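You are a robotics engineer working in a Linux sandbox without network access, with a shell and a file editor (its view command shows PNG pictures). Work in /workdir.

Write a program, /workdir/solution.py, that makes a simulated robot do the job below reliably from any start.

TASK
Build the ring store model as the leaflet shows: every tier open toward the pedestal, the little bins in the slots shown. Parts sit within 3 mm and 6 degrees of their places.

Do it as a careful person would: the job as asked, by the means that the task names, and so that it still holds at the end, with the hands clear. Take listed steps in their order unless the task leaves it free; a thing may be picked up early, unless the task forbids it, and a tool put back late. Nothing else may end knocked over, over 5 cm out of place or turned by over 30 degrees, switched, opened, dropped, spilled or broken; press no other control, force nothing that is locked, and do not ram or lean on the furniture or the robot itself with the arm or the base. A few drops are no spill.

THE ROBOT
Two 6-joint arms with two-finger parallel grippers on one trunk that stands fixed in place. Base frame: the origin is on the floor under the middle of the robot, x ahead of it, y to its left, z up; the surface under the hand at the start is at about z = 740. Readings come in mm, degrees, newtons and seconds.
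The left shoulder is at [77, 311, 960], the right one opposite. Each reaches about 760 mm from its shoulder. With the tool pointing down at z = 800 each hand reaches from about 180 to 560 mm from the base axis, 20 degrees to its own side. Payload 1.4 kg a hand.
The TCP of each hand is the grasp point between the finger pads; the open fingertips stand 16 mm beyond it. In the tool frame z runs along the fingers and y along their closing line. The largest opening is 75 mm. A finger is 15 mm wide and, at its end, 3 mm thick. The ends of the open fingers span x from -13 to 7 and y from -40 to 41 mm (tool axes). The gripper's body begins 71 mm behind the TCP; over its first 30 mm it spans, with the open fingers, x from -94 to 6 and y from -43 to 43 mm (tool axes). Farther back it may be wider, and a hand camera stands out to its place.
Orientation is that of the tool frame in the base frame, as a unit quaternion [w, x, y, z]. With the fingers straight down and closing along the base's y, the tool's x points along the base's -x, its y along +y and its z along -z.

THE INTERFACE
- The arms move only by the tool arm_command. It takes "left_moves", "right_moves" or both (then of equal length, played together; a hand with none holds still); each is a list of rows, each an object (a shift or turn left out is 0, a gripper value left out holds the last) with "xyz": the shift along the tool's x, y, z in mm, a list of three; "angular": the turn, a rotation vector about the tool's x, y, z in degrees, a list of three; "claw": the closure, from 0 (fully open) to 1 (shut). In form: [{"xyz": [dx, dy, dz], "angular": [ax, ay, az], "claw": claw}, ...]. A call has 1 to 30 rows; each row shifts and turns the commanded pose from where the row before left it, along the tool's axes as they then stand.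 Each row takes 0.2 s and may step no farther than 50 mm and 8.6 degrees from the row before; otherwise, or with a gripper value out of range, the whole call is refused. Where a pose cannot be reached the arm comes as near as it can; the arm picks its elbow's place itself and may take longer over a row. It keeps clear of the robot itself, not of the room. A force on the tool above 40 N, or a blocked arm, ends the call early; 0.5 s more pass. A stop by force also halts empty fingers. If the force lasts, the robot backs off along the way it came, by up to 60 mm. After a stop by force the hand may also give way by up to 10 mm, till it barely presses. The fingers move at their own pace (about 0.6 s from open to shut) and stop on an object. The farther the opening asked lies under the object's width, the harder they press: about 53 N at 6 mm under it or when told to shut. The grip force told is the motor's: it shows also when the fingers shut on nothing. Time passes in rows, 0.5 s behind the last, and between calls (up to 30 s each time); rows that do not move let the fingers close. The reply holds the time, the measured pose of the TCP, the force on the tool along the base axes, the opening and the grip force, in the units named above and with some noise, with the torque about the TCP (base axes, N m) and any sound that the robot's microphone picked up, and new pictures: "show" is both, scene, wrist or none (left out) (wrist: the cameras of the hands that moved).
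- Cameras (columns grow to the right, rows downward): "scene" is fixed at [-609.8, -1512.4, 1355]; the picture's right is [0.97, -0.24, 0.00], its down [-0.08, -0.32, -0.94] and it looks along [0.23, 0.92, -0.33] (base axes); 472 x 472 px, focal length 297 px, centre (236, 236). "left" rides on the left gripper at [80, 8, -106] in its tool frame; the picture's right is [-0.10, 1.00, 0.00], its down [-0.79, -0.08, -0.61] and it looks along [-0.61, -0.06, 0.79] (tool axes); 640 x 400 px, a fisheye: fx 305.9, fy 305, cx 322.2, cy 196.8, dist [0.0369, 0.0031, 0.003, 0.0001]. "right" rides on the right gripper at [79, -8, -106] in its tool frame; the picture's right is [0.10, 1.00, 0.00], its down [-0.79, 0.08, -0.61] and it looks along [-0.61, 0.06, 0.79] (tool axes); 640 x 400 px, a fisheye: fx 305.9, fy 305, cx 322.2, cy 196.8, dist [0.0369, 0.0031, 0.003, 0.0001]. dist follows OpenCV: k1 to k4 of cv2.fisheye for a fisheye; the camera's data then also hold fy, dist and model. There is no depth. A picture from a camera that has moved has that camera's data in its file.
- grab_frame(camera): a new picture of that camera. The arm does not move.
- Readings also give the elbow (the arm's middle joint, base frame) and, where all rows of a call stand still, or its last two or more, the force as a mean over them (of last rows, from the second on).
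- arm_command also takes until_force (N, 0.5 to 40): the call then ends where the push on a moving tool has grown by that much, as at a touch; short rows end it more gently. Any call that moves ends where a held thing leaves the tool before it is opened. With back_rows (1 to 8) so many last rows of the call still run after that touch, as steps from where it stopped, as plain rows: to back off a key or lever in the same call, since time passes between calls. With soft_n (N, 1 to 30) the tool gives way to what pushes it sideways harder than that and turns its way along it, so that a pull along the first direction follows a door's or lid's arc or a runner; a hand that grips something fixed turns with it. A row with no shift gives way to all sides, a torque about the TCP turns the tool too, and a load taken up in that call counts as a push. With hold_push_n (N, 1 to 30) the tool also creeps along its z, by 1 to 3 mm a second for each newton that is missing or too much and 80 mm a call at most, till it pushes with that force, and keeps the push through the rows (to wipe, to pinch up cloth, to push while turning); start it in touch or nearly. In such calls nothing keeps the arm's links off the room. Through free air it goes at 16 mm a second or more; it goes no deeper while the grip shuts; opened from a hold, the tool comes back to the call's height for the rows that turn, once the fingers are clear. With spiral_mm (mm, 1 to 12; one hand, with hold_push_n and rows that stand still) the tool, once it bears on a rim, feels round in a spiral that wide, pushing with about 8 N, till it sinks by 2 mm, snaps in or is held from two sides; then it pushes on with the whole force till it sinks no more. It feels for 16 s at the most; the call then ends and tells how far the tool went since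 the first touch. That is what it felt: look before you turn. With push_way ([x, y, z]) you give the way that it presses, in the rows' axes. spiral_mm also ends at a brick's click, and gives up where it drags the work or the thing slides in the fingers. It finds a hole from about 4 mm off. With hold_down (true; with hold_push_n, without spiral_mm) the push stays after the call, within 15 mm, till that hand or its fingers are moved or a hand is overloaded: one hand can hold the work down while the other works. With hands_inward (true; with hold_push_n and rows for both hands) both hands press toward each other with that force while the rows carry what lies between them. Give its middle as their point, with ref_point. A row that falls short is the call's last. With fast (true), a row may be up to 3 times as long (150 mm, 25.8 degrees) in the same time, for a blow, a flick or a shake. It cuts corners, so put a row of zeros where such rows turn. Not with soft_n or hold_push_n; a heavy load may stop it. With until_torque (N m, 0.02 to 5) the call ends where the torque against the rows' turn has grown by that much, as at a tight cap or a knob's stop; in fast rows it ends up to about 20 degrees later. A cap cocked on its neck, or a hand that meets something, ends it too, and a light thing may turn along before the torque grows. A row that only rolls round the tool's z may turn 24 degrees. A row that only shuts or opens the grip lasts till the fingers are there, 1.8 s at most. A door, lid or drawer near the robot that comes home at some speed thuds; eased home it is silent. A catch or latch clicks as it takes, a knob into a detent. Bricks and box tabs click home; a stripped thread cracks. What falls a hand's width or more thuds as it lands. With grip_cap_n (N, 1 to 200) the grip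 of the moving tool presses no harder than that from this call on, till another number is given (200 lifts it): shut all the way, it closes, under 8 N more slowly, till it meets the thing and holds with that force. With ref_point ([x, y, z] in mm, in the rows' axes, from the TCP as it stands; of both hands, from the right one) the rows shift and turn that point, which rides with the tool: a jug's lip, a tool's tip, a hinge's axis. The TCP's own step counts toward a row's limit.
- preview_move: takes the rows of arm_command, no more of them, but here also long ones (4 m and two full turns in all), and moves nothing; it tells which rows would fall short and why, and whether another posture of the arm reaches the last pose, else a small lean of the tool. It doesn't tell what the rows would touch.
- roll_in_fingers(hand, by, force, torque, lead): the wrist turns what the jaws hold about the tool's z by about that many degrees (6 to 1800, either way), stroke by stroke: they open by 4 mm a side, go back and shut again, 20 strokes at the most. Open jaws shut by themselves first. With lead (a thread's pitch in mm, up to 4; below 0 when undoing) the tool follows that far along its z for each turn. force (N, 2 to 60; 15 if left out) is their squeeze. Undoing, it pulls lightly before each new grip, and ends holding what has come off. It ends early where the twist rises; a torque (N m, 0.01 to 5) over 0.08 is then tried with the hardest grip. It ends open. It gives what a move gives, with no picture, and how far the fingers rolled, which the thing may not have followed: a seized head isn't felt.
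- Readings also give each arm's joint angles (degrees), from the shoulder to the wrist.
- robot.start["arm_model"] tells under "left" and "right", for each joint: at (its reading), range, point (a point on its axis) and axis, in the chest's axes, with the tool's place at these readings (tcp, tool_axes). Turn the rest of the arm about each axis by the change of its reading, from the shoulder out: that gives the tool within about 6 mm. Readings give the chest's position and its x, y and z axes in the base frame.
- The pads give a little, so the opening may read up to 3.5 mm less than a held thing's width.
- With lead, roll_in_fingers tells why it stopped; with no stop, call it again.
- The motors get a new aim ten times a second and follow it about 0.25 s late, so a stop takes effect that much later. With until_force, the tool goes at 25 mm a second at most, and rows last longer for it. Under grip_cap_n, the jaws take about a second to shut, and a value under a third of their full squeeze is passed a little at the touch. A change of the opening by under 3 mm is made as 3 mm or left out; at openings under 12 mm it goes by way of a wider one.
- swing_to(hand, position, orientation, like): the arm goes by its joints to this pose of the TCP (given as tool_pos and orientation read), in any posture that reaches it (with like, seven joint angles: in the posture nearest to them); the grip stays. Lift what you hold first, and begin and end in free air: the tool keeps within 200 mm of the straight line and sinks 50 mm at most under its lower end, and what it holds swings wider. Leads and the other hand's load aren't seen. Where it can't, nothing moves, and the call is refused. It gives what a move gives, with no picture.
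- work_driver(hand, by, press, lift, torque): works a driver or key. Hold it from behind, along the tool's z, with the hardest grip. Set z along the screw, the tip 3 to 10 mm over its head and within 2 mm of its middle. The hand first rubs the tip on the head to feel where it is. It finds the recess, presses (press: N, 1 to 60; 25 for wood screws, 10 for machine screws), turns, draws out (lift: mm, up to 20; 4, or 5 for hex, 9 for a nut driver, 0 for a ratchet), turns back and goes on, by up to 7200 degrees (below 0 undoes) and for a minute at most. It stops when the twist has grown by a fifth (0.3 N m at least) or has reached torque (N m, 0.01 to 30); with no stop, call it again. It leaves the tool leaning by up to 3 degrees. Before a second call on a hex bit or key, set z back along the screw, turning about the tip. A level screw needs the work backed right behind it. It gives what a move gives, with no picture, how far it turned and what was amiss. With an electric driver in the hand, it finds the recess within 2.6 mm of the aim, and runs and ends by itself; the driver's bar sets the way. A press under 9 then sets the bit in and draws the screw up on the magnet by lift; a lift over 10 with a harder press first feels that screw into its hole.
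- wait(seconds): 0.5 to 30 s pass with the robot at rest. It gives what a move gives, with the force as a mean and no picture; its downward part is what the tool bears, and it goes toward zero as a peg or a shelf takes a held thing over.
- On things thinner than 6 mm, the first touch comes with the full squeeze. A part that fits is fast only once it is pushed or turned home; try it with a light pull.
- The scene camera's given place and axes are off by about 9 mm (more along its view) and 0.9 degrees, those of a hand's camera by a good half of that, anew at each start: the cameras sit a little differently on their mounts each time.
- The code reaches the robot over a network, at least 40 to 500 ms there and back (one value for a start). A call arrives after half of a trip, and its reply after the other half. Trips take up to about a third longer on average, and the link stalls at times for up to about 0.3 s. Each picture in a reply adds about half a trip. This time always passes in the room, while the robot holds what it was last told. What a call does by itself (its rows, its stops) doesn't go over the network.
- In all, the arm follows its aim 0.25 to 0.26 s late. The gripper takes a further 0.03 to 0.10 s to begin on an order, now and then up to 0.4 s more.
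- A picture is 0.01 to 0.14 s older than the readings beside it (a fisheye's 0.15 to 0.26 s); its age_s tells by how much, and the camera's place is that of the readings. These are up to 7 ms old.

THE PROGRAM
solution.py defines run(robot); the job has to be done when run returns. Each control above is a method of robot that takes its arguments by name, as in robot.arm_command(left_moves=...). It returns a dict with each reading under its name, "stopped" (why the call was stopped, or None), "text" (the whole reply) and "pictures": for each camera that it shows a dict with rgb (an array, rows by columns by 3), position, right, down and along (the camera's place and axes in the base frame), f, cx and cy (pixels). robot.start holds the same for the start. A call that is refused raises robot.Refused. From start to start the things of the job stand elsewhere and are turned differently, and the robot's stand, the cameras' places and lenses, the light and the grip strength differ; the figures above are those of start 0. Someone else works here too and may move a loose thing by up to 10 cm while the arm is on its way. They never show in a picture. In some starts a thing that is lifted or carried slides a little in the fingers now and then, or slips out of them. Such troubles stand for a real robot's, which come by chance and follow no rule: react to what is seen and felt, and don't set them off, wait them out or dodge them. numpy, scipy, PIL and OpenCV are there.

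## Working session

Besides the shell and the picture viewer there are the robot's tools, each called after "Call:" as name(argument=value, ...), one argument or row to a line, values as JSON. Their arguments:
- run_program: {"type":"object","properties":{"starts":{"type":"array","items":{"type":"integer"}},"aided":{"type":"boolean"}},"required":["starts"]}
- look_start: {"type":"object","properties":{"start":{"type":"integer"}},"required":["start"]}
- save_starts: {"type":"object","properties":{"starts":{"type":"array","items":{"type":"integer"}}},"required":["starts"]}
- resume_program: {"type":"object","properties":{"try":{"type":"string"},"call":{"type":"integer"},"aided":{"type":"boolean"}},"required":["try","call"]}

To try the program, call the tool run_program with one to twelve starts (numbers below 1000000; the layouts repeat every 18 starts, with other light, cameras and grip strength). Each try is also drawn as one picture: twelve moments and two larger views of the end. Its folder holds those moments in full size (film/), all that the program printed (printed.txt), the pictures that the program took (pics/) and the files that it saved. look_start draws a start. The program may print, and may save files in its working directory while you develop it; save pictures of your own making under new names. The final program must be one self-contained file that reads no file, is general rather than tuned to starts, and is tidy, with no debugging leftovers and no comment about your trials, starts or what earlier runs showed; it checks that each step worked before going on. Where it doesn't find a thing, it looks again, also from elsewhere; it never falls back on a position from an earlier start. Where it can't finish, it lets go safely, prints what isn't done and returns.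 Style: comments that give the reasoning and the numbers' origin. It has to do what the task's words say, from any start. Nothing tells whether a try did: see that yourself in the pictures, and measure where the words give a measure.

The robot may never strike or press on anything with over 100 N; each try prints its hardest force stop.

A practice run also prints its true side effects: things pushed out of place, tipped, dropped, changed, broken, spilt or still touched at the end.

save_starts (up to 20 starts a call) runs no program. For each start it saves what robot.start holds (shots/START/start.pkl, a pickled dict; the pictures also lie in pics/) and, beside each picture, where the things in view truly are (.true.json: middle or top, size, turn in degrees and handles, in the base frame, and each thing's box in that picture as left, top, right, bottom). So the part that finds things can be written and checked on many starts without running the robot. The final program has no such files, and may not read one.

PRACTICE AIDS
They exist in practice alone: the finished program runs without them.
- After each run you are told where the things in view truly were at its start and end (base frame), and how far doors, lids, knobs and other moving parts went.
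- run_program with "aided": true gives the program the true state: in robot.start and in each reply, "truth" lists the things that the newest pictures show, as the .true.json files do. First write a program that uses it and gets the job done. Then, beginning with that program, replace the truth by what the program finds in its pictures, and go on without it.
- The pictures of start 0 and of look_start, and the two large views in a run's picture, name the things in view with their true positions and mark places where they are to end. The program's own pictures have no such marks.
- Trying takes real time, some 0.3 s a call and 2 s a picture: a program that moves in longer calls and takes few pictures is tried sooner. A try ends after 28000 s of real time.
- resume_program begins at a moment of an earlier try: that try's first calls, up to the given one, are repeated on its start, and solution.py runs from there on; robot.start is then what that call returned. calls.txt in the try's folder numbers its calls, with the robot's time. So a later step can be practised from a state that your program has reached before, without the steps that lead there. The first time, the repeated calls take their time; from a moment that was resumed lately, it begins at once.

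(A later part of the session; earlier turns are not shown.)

View /workdir/pics/a.png

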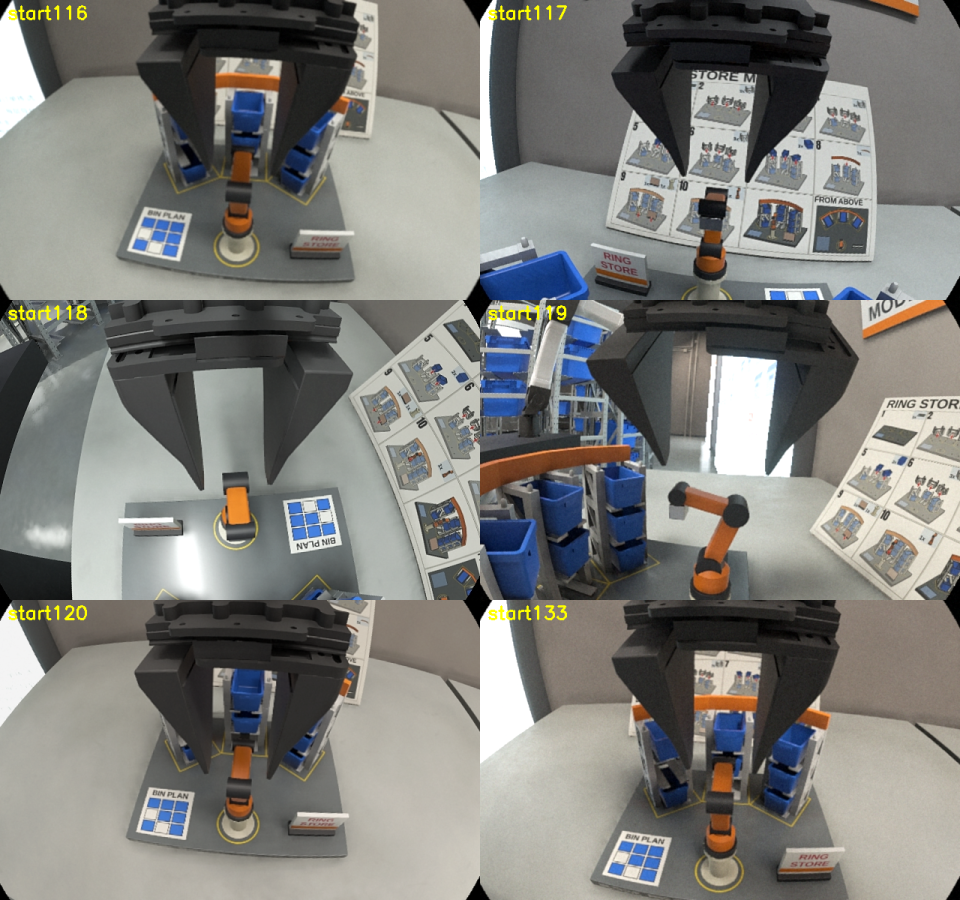

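```bash
cd /workdir; cmp solution.py /tmp/solution_065.py && echo same; wc solution.py; ls; cat /tmp/beam.py
```

```text
same
  2226  15541 117153 solution.py
dev
pics
runs
shots
solution.py
src
start0
summ.py
import glob,cv2,numpy as np,sys,os
d=sys.argv[1]
fs=sorted(glob.glob(f'/workdir/runs/{d}/pics/*t.png'),key=lambda f:int(os.path.basename(f).split('_')[0]))[-int(sys.argv[2]):][:12]
ims=[]
for f in fs:
    im=cv2.imread(f); im=np.clip(im*(130/im.mean())**.7,0,255).astype(np.uint8)[::-1,::-1].copy(); im=cv2.resize(im,(320,200))
    cv2.putText(im,os.path.basename(f),(5,15),0,.5,(0,255,255),1); ims.append(im)
cv2.imwrite('/workdir/pics/a.png',np.vstack([np.hstack(ims[i:i+4]) for i in range(0,12,4)]))
```

```bash
cd /workdir; cat dev/truthchk.py; cat dev/lastpics.py; ls tries 2>/dev/null | tail -8
```

```text
# input: per run "base x y yaw; t x y z yaw; b x y z yaw ..."
import numpy as np,sys
exec(open('/workdir/dev/dev.py').read())
from scipy.optimize import least_squares
allb=[]
for line in sys.stdin:
    if not line.strip(): continue
    name,rest=line.split(':'); it=[x.split() for x in rest.split(';')]
    B=np.array(it[0],float); T=np.array([x[1:] for x in it[1:] if x[0]=='t'],float); N=np.array([x[1:] for x in it[1:] if x[0]=='b'],float)
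    def places(x,y): return [upright(x[0],x[1],0,x[2])@tower_place(t,0)@shift(0,y,0) for t in range(3)]
    def off(P,p): 
        G=min(P,key=lambda G:np.linalg.norm(G[:2,3]-p[:2])); return apply(inverse(G),[p[0],p[1],0])[:2]
    x=least_squares(lambda x:np.r_[np.ravel([off(places(x,-5.9),p) for p in T]),2*(x[:2]-B[:2]),2*(x[2]-B[2])],B).x
    to=np.array([off(places(x,-5.9),p) for p in T]); bo=np.array([off(places(x,-9.7),p) for p in N]); allb+=list(bo)
    print(name,'tiers max',np.linalg.norm(to,axis=1).max().round(1),'bins',bo.round(1).tolist())
allb=np.array(allb); print('mean',allb.mean(0).round(2),'sd',allb.std(0).round(2),'max',np.linalg.norm(allb,axis=1).max().round(1))
import sys,glob,cv2,numpy as np
ims=[]
for d in sorted(glob.glob(f'/workdir/runs/{sys.argv[1]}_*')):
    f=sorted(glob.glob(d+'/pics/*t.png'))[-1]; im=cv2.imread(f); im=np.clip(im*(130/im.mean())**.7,0,255).astype(np.uint8)[::-1,::-1].copy()
    cv2.putText(im,d.split('_')[-1],(10,25),0,.8,(0,255,255),2); ims.append(im)
while len(ims)%2: ims.append(0*ims[0])
cv2.imwrite('/workdir/pics/a.png',np.vstack([np.hstack(ims[i:i+2]) for i in range(0,len(ims),2)]))
```

```bash
cd /workdir; python /tmp/beam.py 065_start117 34; cp pics/a.png pics/b117.png; python /tmp/beam.py 065_start118 34; cp pics/a.png pics/b118.png; python /tmp/beam.py 065_start119 12; cp pics/a.png pics/b119.png; ls runs | tail -8
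```

```text
064_start114
064_start115
065_start116
065_start117
065_start118
065_start119
065_start120
065_start133
```

View /workdir/pics/b117.png

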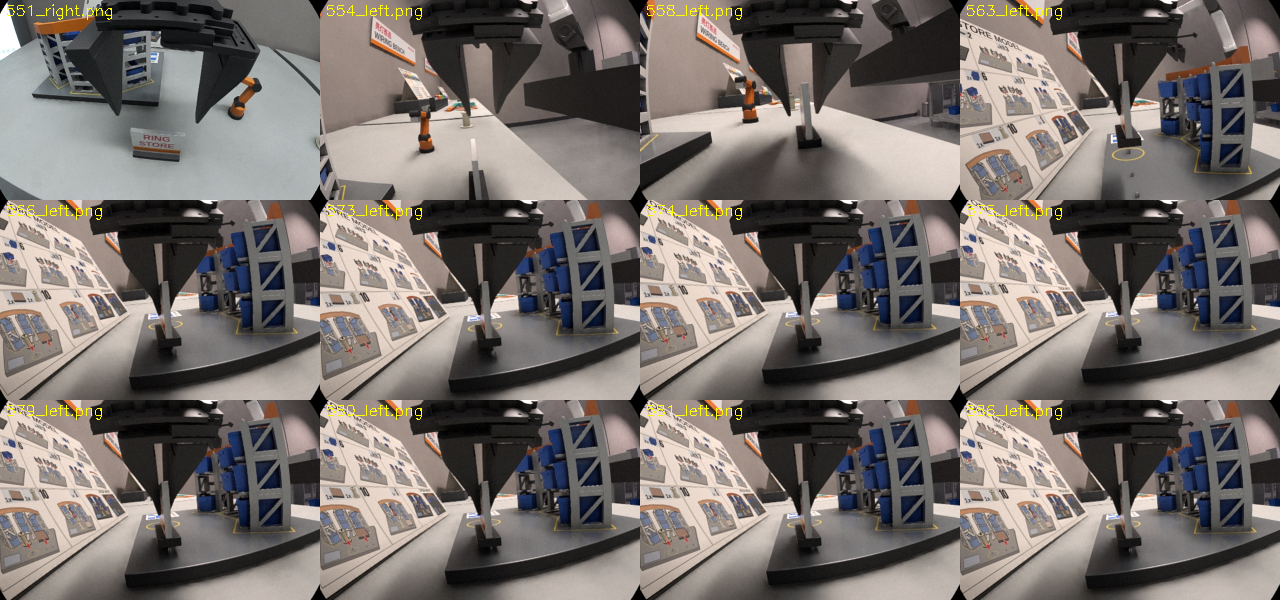

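View /workdir/pics/b118.png

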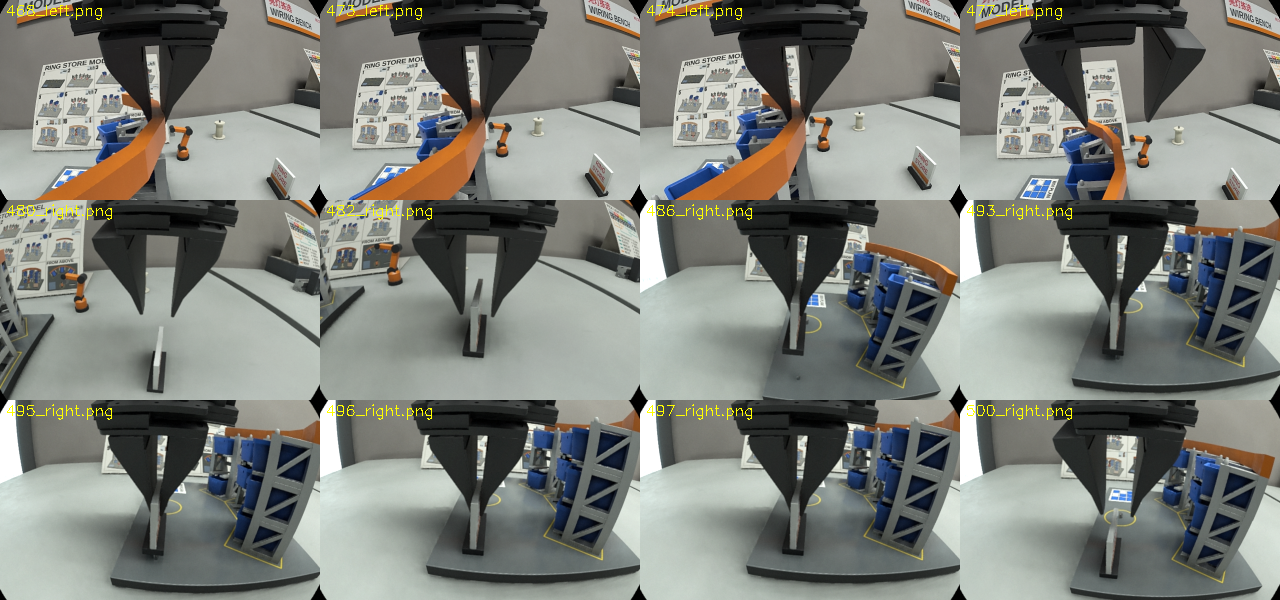

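View /workdir/pics/b119.png

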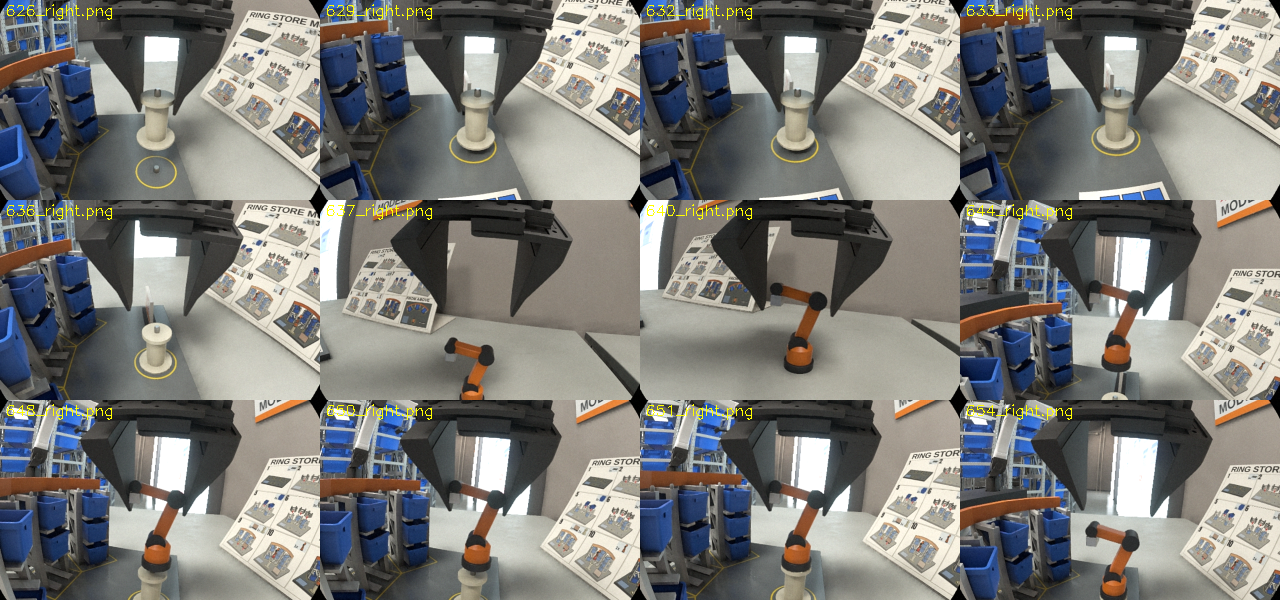

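Call:
run_program(
  starts=[121,122,123,124,125,126],
)

```text
start 121: the program ran to its end; ended at 1712 s after 500 calls; force stops 0; side effects: none; picture: runs/066_start121/film.png
truly, at the start (base frame, mm): model base middle [395.0, -60.0, 751.0], turned -90.0 degrees; rack tier middle [222.0, -53.0, 762.0], turned 2.0 degrees; rack tier middle [365.0, 288.0, 762.0], turned 173.0 degrees; rack tier middle [362.0, 379.0, 762.0], turned 26.0 degrees; model bin middle [219.0, -121.0, 755.0], turned 104.0 degrees; model bin middle [327.0, -398.0, 755.0], turned -100.0 degrees; rack tier middle [319.0, 140.0, 762.0], turned -72.0 degrees; rack tier middle [216.0, 149.0, 762.0], turned -173.0 degrees; rack tier middle [250.0, 360.0, 762.0], turned -135.0 degrees; model bin middle [358.0, -253.0, 755.0], turned -24.0 degrees; model bin middle [268.0, -582.0, 755.0], turned 100.0 degrees; rack tier middle [224.0, 43.0, 762.0], turned -63.0 degrees; rack tier middle [428.0, 172.0, 762.0], turned -15.0 degrees; rack tier middle [606.0, 210.0, 762.0], turned -172.0 degrees; model bin middle [249.0, -376.0, 755.0], turned -4.0 degrees; model bin middle [456.0, -436.0, 755.0], turned 75.0 degrees
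truly, at the end (base frame, mm): model base middle [395.0, -60.0, 751.0], turned -90.0 degrees; rack tier middle [438.0, 21.0, 854.0], turned -55.0 degrees; rack tier middle [464.0, -60.0, 776.0], turned -90.0 degrees; rack tier middle [464.0, -60.0, 815.0], turned -90.0 degrees; model bin middle [434.0, 19.0, 850.0], turned 124.0 degrees; model bin middle [435.0, -139.0, 850.0], turned -126.0 degrees; rack tier middle [438.0, 21.0, 776.0], turned -55.0 degrees; rack tier middle [438.0, -141.0, 854.0], turned -125.0 degrees; rack tier middle [438.0, -141.0, 815.0], turned -125.0 degrees; model bin middle [436.0, 20.0, 772.0], turned -56.0 degrees; model bin middle [435.0, -139.0, 811.0], turned 55.0 degrees; rack tier middle [438.0, -141.0, 776.0], turned -125.0 degrees; rack tier middle [438.0, 21.0, 815.0], turned -55.0 degrees; rack tier middle [464.0, -60.0, 854.0], turned -90.0 degrees; model bin middle [460.0, -60.0, 850.0], turned 90.0 degrees; model bin middle [460.0, -61.0, 811.0], turned 89.0 degrees
The ring store is built.

start 122: the program ran to its end; ended at 1371 s after 437 calls; force stops 0; side effects: none; picture: runs/066_start122/film.png
truly, at the start (base frame, mm): model base middle [423.0, 3.0, 751.0], turned -97.0 degrees; rack tier middle [230.0, 236.0, 762.0], turned -10.0 degrees; rack tier middle [241.0, 322.0, 762.0], turned -76.0 degrees; rack tier middle [415.0, 515.0, 762.0], turned -87.0 degrees; model bin middle [415.0, -216.0, 755.0], turned -77.0 degrees; model bin middle [233.0, -213.0, 755.0], turned -87.0 degrees; rack tier middle [225.0, 451.0, 762.0], turned -1.0 degrees; rack tier middle [355.0, 232.0, 762.0], turned -92.0 degrees; rack tier middle [309.0, 479.0, 762.0], turned -9.0 degrees; model bin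 middle [422.0, -330.0, 755.0], turned -67.0 degrees; model bin middle [340.0, -336.0, 755.0], turned 169.0 degrees; rack tier middle [235.0, 50.0, 762.0], turned -126.0 degrees; rack tier middle [450.0, 227.0, 762.0], turned -110.0 degrees; rack tier middle [462.0, 339.0, 762.0], turned -70.0 degrees; model bin middle [551.0, -217.0, 755.0], turned -98.0 degrees; model bin middle [339.0, -234.0, 755.0], turned 141.0 degrees
truly, at the end (base frame, mm): model base middle [423.0, 3.0, 751.0], turned -97.0 degrees; rack tier middle [457.0, -82.0, 854.0], turned -132.0 degrees; rack tier middle [476.0, 79.0, 854.0], turned -62.0 degrees; rack tier middle [476.0, 78.0, 776.0], turned -62.0 degrees; model bin middle [488.0, -4.0, 811.0], turned -97.0 degrees; model bin middle [474.0, 77.0, 850.0], turned -61.0 degrees; rack tier middle [492.0, -5.0, 854.0], turned -96.0 degrees; rack tier middle [492.0, -5.0, 776.0], turned -96.0 degrees; rack tier middle [476.0, 79.0, 815.0], turned -62.0 degrees; model bin middle [453.0, -81.0, 772.0], turned -133.0 degrees; model bin middle [453.0, -79.0, 850.0], turned -132.0 degrees; rack tier middle [457.0, -82.0, 815.0], turned -132.0 degrees; rack tier middle [491.0, -5.0, 815.0], turned -96.0 degrees; rack tier middle [457.0, -82.0, 776.0], turned -132.0 degrees; model bin middle [473.0, 77.0, 772.0], turned -62.0 degrees; model bin middle [455.0, -81.0, 811.0], turned 48.0 degrees
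The ring store is built.

start 123: the program ran to its end; ended at 1863 s after 622 calls; force stops 0; side effects: none; picture: runs/066_start123/film.png
truly, at the start (base frame, mm): model base middle [445.0, 40.0, 751.0], turned -90.0 degrees; rack tier middle [295.0, 260.0, 762.0], turned -82.0 degrees; rack tier middle [268.0, 343.0, 762.0], turned -92.0 degrees; rack tier middle [329.0, 428.0, 762.0], turned 2.0 degrees; model bin middle [277.0, 11.0, 755.0], turned -48.0 degrees; model bin middle [391.0, -408.0, 755.0], turned -133.0 degrees; rack tier middle [417.0, 259.0, 762.0], turned 95.0 degrees; rack tier middle [312.0, 548.0, 762.0], turned 98.0 degrees; rack tier middle [369.0, 346.0, 762.0], turned 12.0 degrees; model bin middle [269.0, -104.0, 755.0], turned -57.0 degrees; model bin middle [425.0, -509.0, 755.0], turned -65.0 degrees; rack tier middle [422.0, 479.0, 762.0], turned -31.0 degrees; rack tier middle [473.0, 343.0, 762.0], turned -87.0 degrees; rack tier middle [604.0, 529.0, 762.0], turned -141.0 degrees; model bin middle [396.0, -286.0, 755.0], turned -76.0 degrees; model bin middle [507.0, -205.0, 755.0], turned 10.0 degrees
truly, at the end (base frame, mm): model base middle [445.0, 40.0, 751.0], turned -90.0 degrees; rack tier middle [514.0, 40.0, 815.0], turned -89.0 degrees; rack tier middle [489.0, -41.0, 854.0], turned -124.0 degrees; rack tier middle [514.0, 40.0, 776.0], turned -89.0 degrees; model bin middle [485.0, 119.0, 772.0], turned 126.0 degrees; model bin middle [485.0, 120.0, 850.0], turned -54.0 degrees; rack tier middle [488.0, 121.0, 854.0], turned -55.0 degrees; rack tier middle [489.0, 121.0, 815.0], turned -55.0 degrees; model bin middle [512.0, 40.0, 811.0], turned 91.0 degrees; rack tier middle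 [489.0, 121.0, 776.0], turned -55.0 degrees; rack tier middle [514.0, 40.0, 854.0], turned -89.0 degrees; model bin middle [487.0, -39.0, 850.0], turned -124.0 degrees; model bin middle [510.0, 42.0, 850.0], turned 91.0 degrees; curved tie beam middle [515.0, 40.0, 880.0], turned -90.0 degrees; model pedestal middle [373.0, 40.0, 782.0], turned 127.0 degrees; model arm middle [378.0, 39.0, 843.0], turned -90.0 degrees
The ring store is built.

start 124: the program ran to its end; ended at 1572 s after 500 calls; force stops 0; side effects: none; picture: runs/066_start124/film.png
truly, at the start (base frame, mm): model base middle [437.0, -95.0, 751.0], turned -89.0 degrees; rack tier middle [250.0, 6.0, 762.0], turned 12.0 degrees; rack tier middle [315.0, 133.0, 762.0], turned -142.0 degrees; rack tier middle [221.0, 257.0, 762.0], turned -122.0 degrees; model bin middle [358.0, -558.0, 755.0], turned 21.0 degrees; model bin middle [355.0, -476.0, 755.0], turned 44.0 degrees; rack tier middle [247.0, -171.0, 762.0], turned 94.0 degrees; rack tier middle [329.0, 328.0, 762.0], turned -93.0 degrees; rack tier middle [451.0, 189.0, 762.0], turned 49.0 degrees; model bin middle [272.0, -310.0, 755.0], turned 54.0 degrees; model bin middle [228.0, -569.0, 755.0], turned 143.0 degrees; rack tier middle [444.0, 104.0, 762.0], turned -92.0 degrees; rack tier middle [219.0, 115.0, 762.0], turned 55.0 degrees; rack tier middle [463.0, 299.0, 762.0], turned -169.0 degrees; model bin middle [480.0, -383.0, 755.0], turned -156.0 degrees; model bin middle [377.0, -381.0, 755.0], turned 123.0 degrees
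truly, at the end (base frame, mm): model base middle [437.0, -95.0, 751.0], turned -89.0 degrees; rack tier middle [482.0, -175.0, 815.0], turned -124.0 degrees; rack tier middle [482.0, -175.0, 776.0], turned -124.0 degrees; rack tier middle [506.0, -93.0, 854.0], turned -89.0 degrees; model bin middle [476.0, -15.0, 772.0], turned 125.0 degrees; model bin middle [480.0, -173.0, 811.0], turned 57.0 degrees; rack tier middle [482.0, -175.0, 854.0], turned -124.0 degrees; rack tier middle [506.0, -93.0, 815.0], turned -89.0 degrees; rack tier middle [478.0, -13.0, 776.0], turned -54.0 degrees; model bin middle [501.0, -94.0, 850.0], turned 91.0 degrees; model bin middle [478.0, -173.0, 850.0], turned -123.0 degrees; rack tier middle [506.0, -94.0, 776.0], turned -89.0 degrees; rack tier middle [478.0, -13.0, 854.0], turned -54.0 degrees; rack tier middle [478.0, -13.0, 815.0], turned -54.0 degrees; model bin middle [480.0, -173.0, 772.0], turned -124.0 degrees; model bin middle [503.0, -92.0, 811.0], turned 91.0 degrees
Setback: a beam is not where it was.
The ring store is built.

start 125: the program ran to its end; ended at 1336 s after 442 calls; force stops 0; side effects: none; picture: runs/066_start125/film.png
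truly, at the start (base frame, mm): model base middle [383.0, 39.0, 751.0], turned 2.0 degrees; rack tier middle [288.0, 213.0, 762.0], turned 115.0 degrees; rack tier middle [292.0, 361.0, 762.0], turned 54.0 degrees; rack tier middle [280.0, 473.0, 762.0], turned 88.0 degrees; model bin middle [366.0, -237.0, 755.0], turned -154.0 degrees; model bin middle [340.0, -449.0, 755.0], turned -136.0 degrees; rack tier middle [481.0, 216.0, 762.0], turned -90.0 degrees; rack tier middle [380.0, 299.0, 762.0], turned -82.0 degrees; rack tier middle [442.0, 420.0, 762.0], turned -84.0 degrees; model bin middle [650.0, -343.0, 755.0], turned 173.0 degrees; model bin middle [421.0, -423.0, 755.0], turned -79.0 degrees; rack tier middle [471.0, 305.0, 762.0], turned -111.0 degrees; rack tier middle [365.0, 530.0, 762.0], turned -164.0 degrees; rack tier middle [634.0, 456.0, 762.0], turned 124.0 degrees; model bin middle [310.0, -307.0, 755.0], turned 87.0 degrees; model bin middle [586.0, -145.0, 755.0], turned 9.0 degrees
truly, at the end (base frame, mm): model base middle [383.0, 39.0, 751.0], turned 2.0 degrees; rack tier middle [300.0, 79.0, 815.0], turned 38.0 degrees; rack tier middle [380.0, 108.0, 776.0], turned 2.0 degrees; rack tier middle [380.0, 108.0, 815.0], turned 2.0 degrees; model bin middle [461.0, 84.0, 811.0], turned -33.0 degrees; rack tier middle [462.0, 86.0, 815.0], turned -33.0 degrees; rack tier middle [381.0, 108.0, 854.0], turned 2.0 degrees; model bin middle [380.0, 105.0, 850.0], turned -178.0 degrees; model bin middle [380.0, 105.0, 811.0], turned 1.0 degrees; rack tier middle [463.0, 87.0, 854.0], turned -33.0 degrees; rack tier middle [300.0, 79.0, 776.0], turned 38.0 degrees; rack tier middle [300.0, 79.0, 854.0], turned 38.0 degrees; model bin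 middle [303.0, 76.0, 850.0], turned 37.0 degrees; model bin middle [460.0, 85.0, 850.0], turned -32.0 degrees; curved tie beam middle [381.0, 109.0, 880.0], turned 3.0 degrees; model pedestal middle [386.0, -33.0, 782.0], turned -151.0 degrees
The ring store is built.

start 126: the program ran to its end; ended at 1502 s after 234 calls; force stops 0; side effects: rm tier00 on the floor; picture: runs/066_start126/film.png
truly, at the start (base frame, mm): model base middle [478.0, 46.0, 751.0], turned -88.0 degrees; rack tier middle [290.0, 257.0, 762.0], turned -37.0 degrees; rack tier middle [384.0, 250.0, 762.0], turned 79.0 degrees; rack tier middle [295.0, 474.0, 762.0], turned 49.0 degrees; model bin middle [372.0, -393.0, 755.0], turned 97.0 degrees; model bin middle [334.0, -502.0, 755.0], turned 62.0 degrees; rack tier middle [294.0, 128.0, 762.0], turned -18.0 degrees; rack tier middle [465.0, 392.0, 762.0], turned -52.0 degrees; rack tier middle [331.0, 359.0, 762.0], turned 65.0 degrees; model bin middle [296.0, -402.0, 755.0], turned 144.0 degrees; model bin middle [420.0, -152.0, 755.0], turned -94.0 degrees; rack tier middle [482.0, 266.0, 762.0], turned 157.0 degrees; rack tier middle [683.0, 404.0, 762.0], turned 115.0 degrees; rack tier middle [414.0, 516.0, 762.0], turned 163.0 degrees; model bin middle [310.0, -110.0, 755.0], turned 70.0 degrees; model bin middle [513.0, -181.0, 755.0], turned -66.0 degrees
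truly, at the end (base frame, mm): model base middle [478.0, 46.0, 751.0], turned -88.0 degrees; rack tier middle [-648.0, 929.0, 22.0], turned 69.0 degrees; rack tier middle [384.0, 250.0, 762.0], turned 79.0 degrees; rack tier middle [295.0, 474.0, 762.0], turned 49.0 degrees; model bin middle [372.0, -393.0, 755.0], turned 97.0 degrees; model bin middle [334.0, -502.0, 755.0], turned 62.0 degrees; rack tier middle [294.0, 128.0, 762.0], turned -18.0 degrees; rack tier middle [465.0, 392.0, 762.0], turned -52.0 degrees; rack tier middle [331.0, 359.0, 762.0], turned 65.0 degrees; model bin middle [296.0, -402.0, 755.0], turned 144.0 degrees; model bin middle [420.0, -152.0, 755.0], turned -94.0 degrees; rack tier middle [482.0, 266.0, 762.0], turned 157.0 degrees; rack tier middle [683.0, 404.0, 762.0], turned 115.0 degrees; rack tier middle [414.0, 516.0, 762.0], turned 163.0 degrees; model bin middle [310.0, -110.0, 755.0], turned 70.0 degrees; model bin middle [513.0, -181.0, 755.0], turned -66.0 degrees
Setback: the left arm fell short: stopped in row 8 (left hand): the held thing left the tool; the commanded pose is now the measured one.
Setback: the tier has slipped out of the fingers.
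Stopped: a tier is nowhere to be found on the table.
Not done: tier 1 of the left tower, tier 1 of the middle tower, tier 1 of the right tower, bin 1 of the left tower, bin 1 of the right tower, tier 2 of the left tower, tier 2 of the middle tower, tier 2 of the right tower, bin 2 of the middle tower, bin 2 of the right tower, tier 3 of the left tower, tier 3 of the middle tower, tier 3 of the right tower, bin 3 of the left tower, bin 3 of the middle tower, bin 3 of the right tower, beam, sign, pedestal, figure.
```

View /workdir/runs/066_start126/film.png

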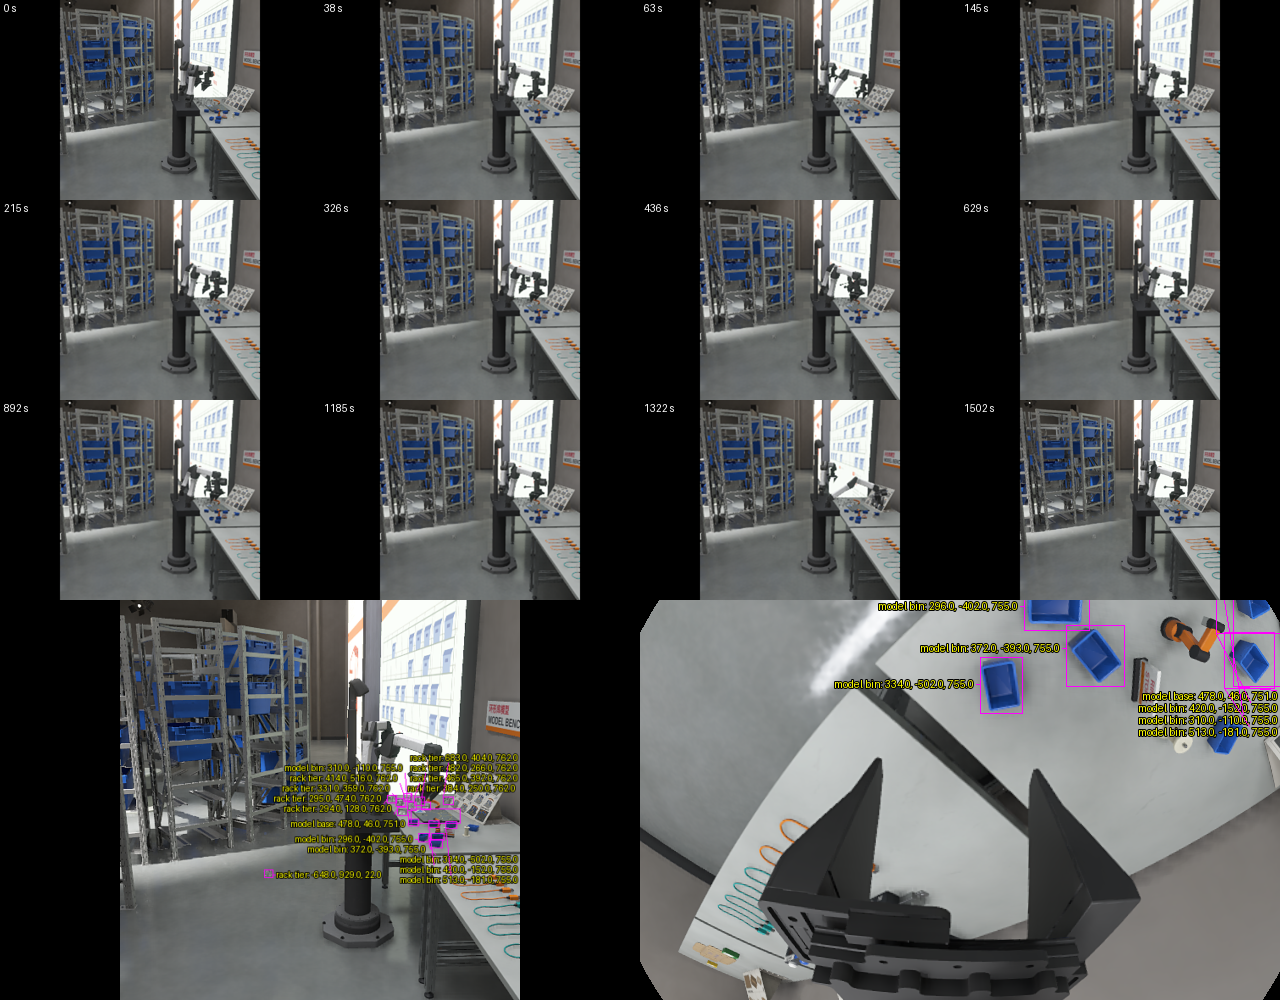

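```bash
cd /workdir; ls runs/066_start126; ls runs/066_start126/pics | grep png | head -60; cut -c1-260 runs/066_start126/calls.txt | head -90
```

```text
calls.txt
film
film.png
pics
printed.txt
solution.py
000_left.png
000_right.png
000_scene.png
003_left.png
005_left.png
006_left.png
008_left.png
009_left.png
011_left.png
012_left.png
014_left.png
015_left.png
017_left.png
020_right.png
021_right.png
023_right.png
024_right.png
026_right.png
027_right.png
029_right.png
030_right.png
032_right.png
033_right.png
036_right.png
039_left.png
043_left.png
044_left.png
045_left.png
047_left.png
051_right.png
056_left.png
060_left.png
064_left.png
068_left.png
071_left.png
072_left.png
074_left.png
075_left.png
077_left.png
080_right.png
083_left.png
084_left.png
087_right.png
090_left.png
092_left.png
093_left.png
095_left.png
097_right.png
100_left.png
101_left.png
103_left.png
105_right.png
109_left.png
111_left.png
112_left.png
114_left.png
115_left.png
119_right.png
121_left.png
122_left.png
1 1.1 s swing_to
2 3.1 s swing_to
3 5.7 s arm_command
4 9.0 s arm_command
5 12.2 s arm_command
6 15.5 s arm_command
7 18.3 s arm_command
8 22.1 s arm_command
9 25.6 s arm_command
10 28.9 s arm_command
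11 31.7 s arm_command
12 34.6 s arm_command
13 38.0 s arm_command
14 40.4 s arm_command
15 43.7 s arm_command
16 46.9 s arm_command
17 50.3 s arm_command
18 53.0 s arm_command
19 56.8 s arm_command
20 60.3 s arm_command
21 63.5 s arm_command
22 66.2 s arm_command
23 69.1 s arm_command
24 72.5 s arm_command
25 106.1 s arm_command
26 109.6 s arm_command
27 114.7 s arm_command
28 121.8 s arm_command
29 124.0 s arm_command
30 126.9 s arm_command
31 133.4 s arm_command
32 139.2 s arm_command
33 144.6 s arm_command
34 151.4 s arm_command
35 153.2 s arm_command
36 161.4 s arm_command
37 162.8 s arm_command
38 169.2 s arm_command
39 173.0 s arm_command
40 176.4 s arm_command
41 179.0 s arm_command
42 181.4 s arm_command
43 183.8 s arm_command
44 187.3 s arm_command
45 188.4 s swing_to
46 190.8 s arm_command
47 193.2 s arm_command
48 200.5 s arm_command
49 207.6 s arm_command
50 209.2 s arm_command
51 214.5 s arm_command
52 220.9 s arm_command
53 233.7 s arm_command
54 240.7 s arm_command
55 246.7 s arm_command
56 253.6 s arm_command
57 270.1 s arm_command
58 276.4 s arm_command
59 283.0 s arm_command
60 289.1 s arm_command
61 295.6 s arm_command
62 306.3 s arm_command
63 312.3 s arm_command
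64 319.4 s arm_command
65 320.7 s arm_command
66 325.9 s arm_command
67 335.9 s arm_command
68 341.7 s arm_command
69 348.5 s arm_command
70 355.1 s arm_command
71 361.4 s arm_command
72 380.0 s arm_command
73 386.8 s arm_command
74 392.8 s arm_command
75 399.7 s arm_command
76 411.7 s arm_command
77 418.5 s arm_command
78 421.5 s arm_command
79 428.5 s arm_command
80 430.9 s arm_command
81 436.3 s arm_command
82 445.5 s arm_command
83 452.5 s arm_command
84 458.5 s arm_command
85 465.3 s arm_command
86 466.3 s arm_command
87 481.1 s arm_command
88 487.1 s arm_command
89 493.9 s arm_command
90 500.1 s arm_command
```

```bash
cd /workdir; wc -l src/*
```

```text
   216 src/10_geom.py
   170 src/20_models.py
   185 src/30_vision.py
   291 src/40_arm.py
   390 src/50_find.py
   426 src/55_plan.py
   548 src/60_task.py
  2226 total
```

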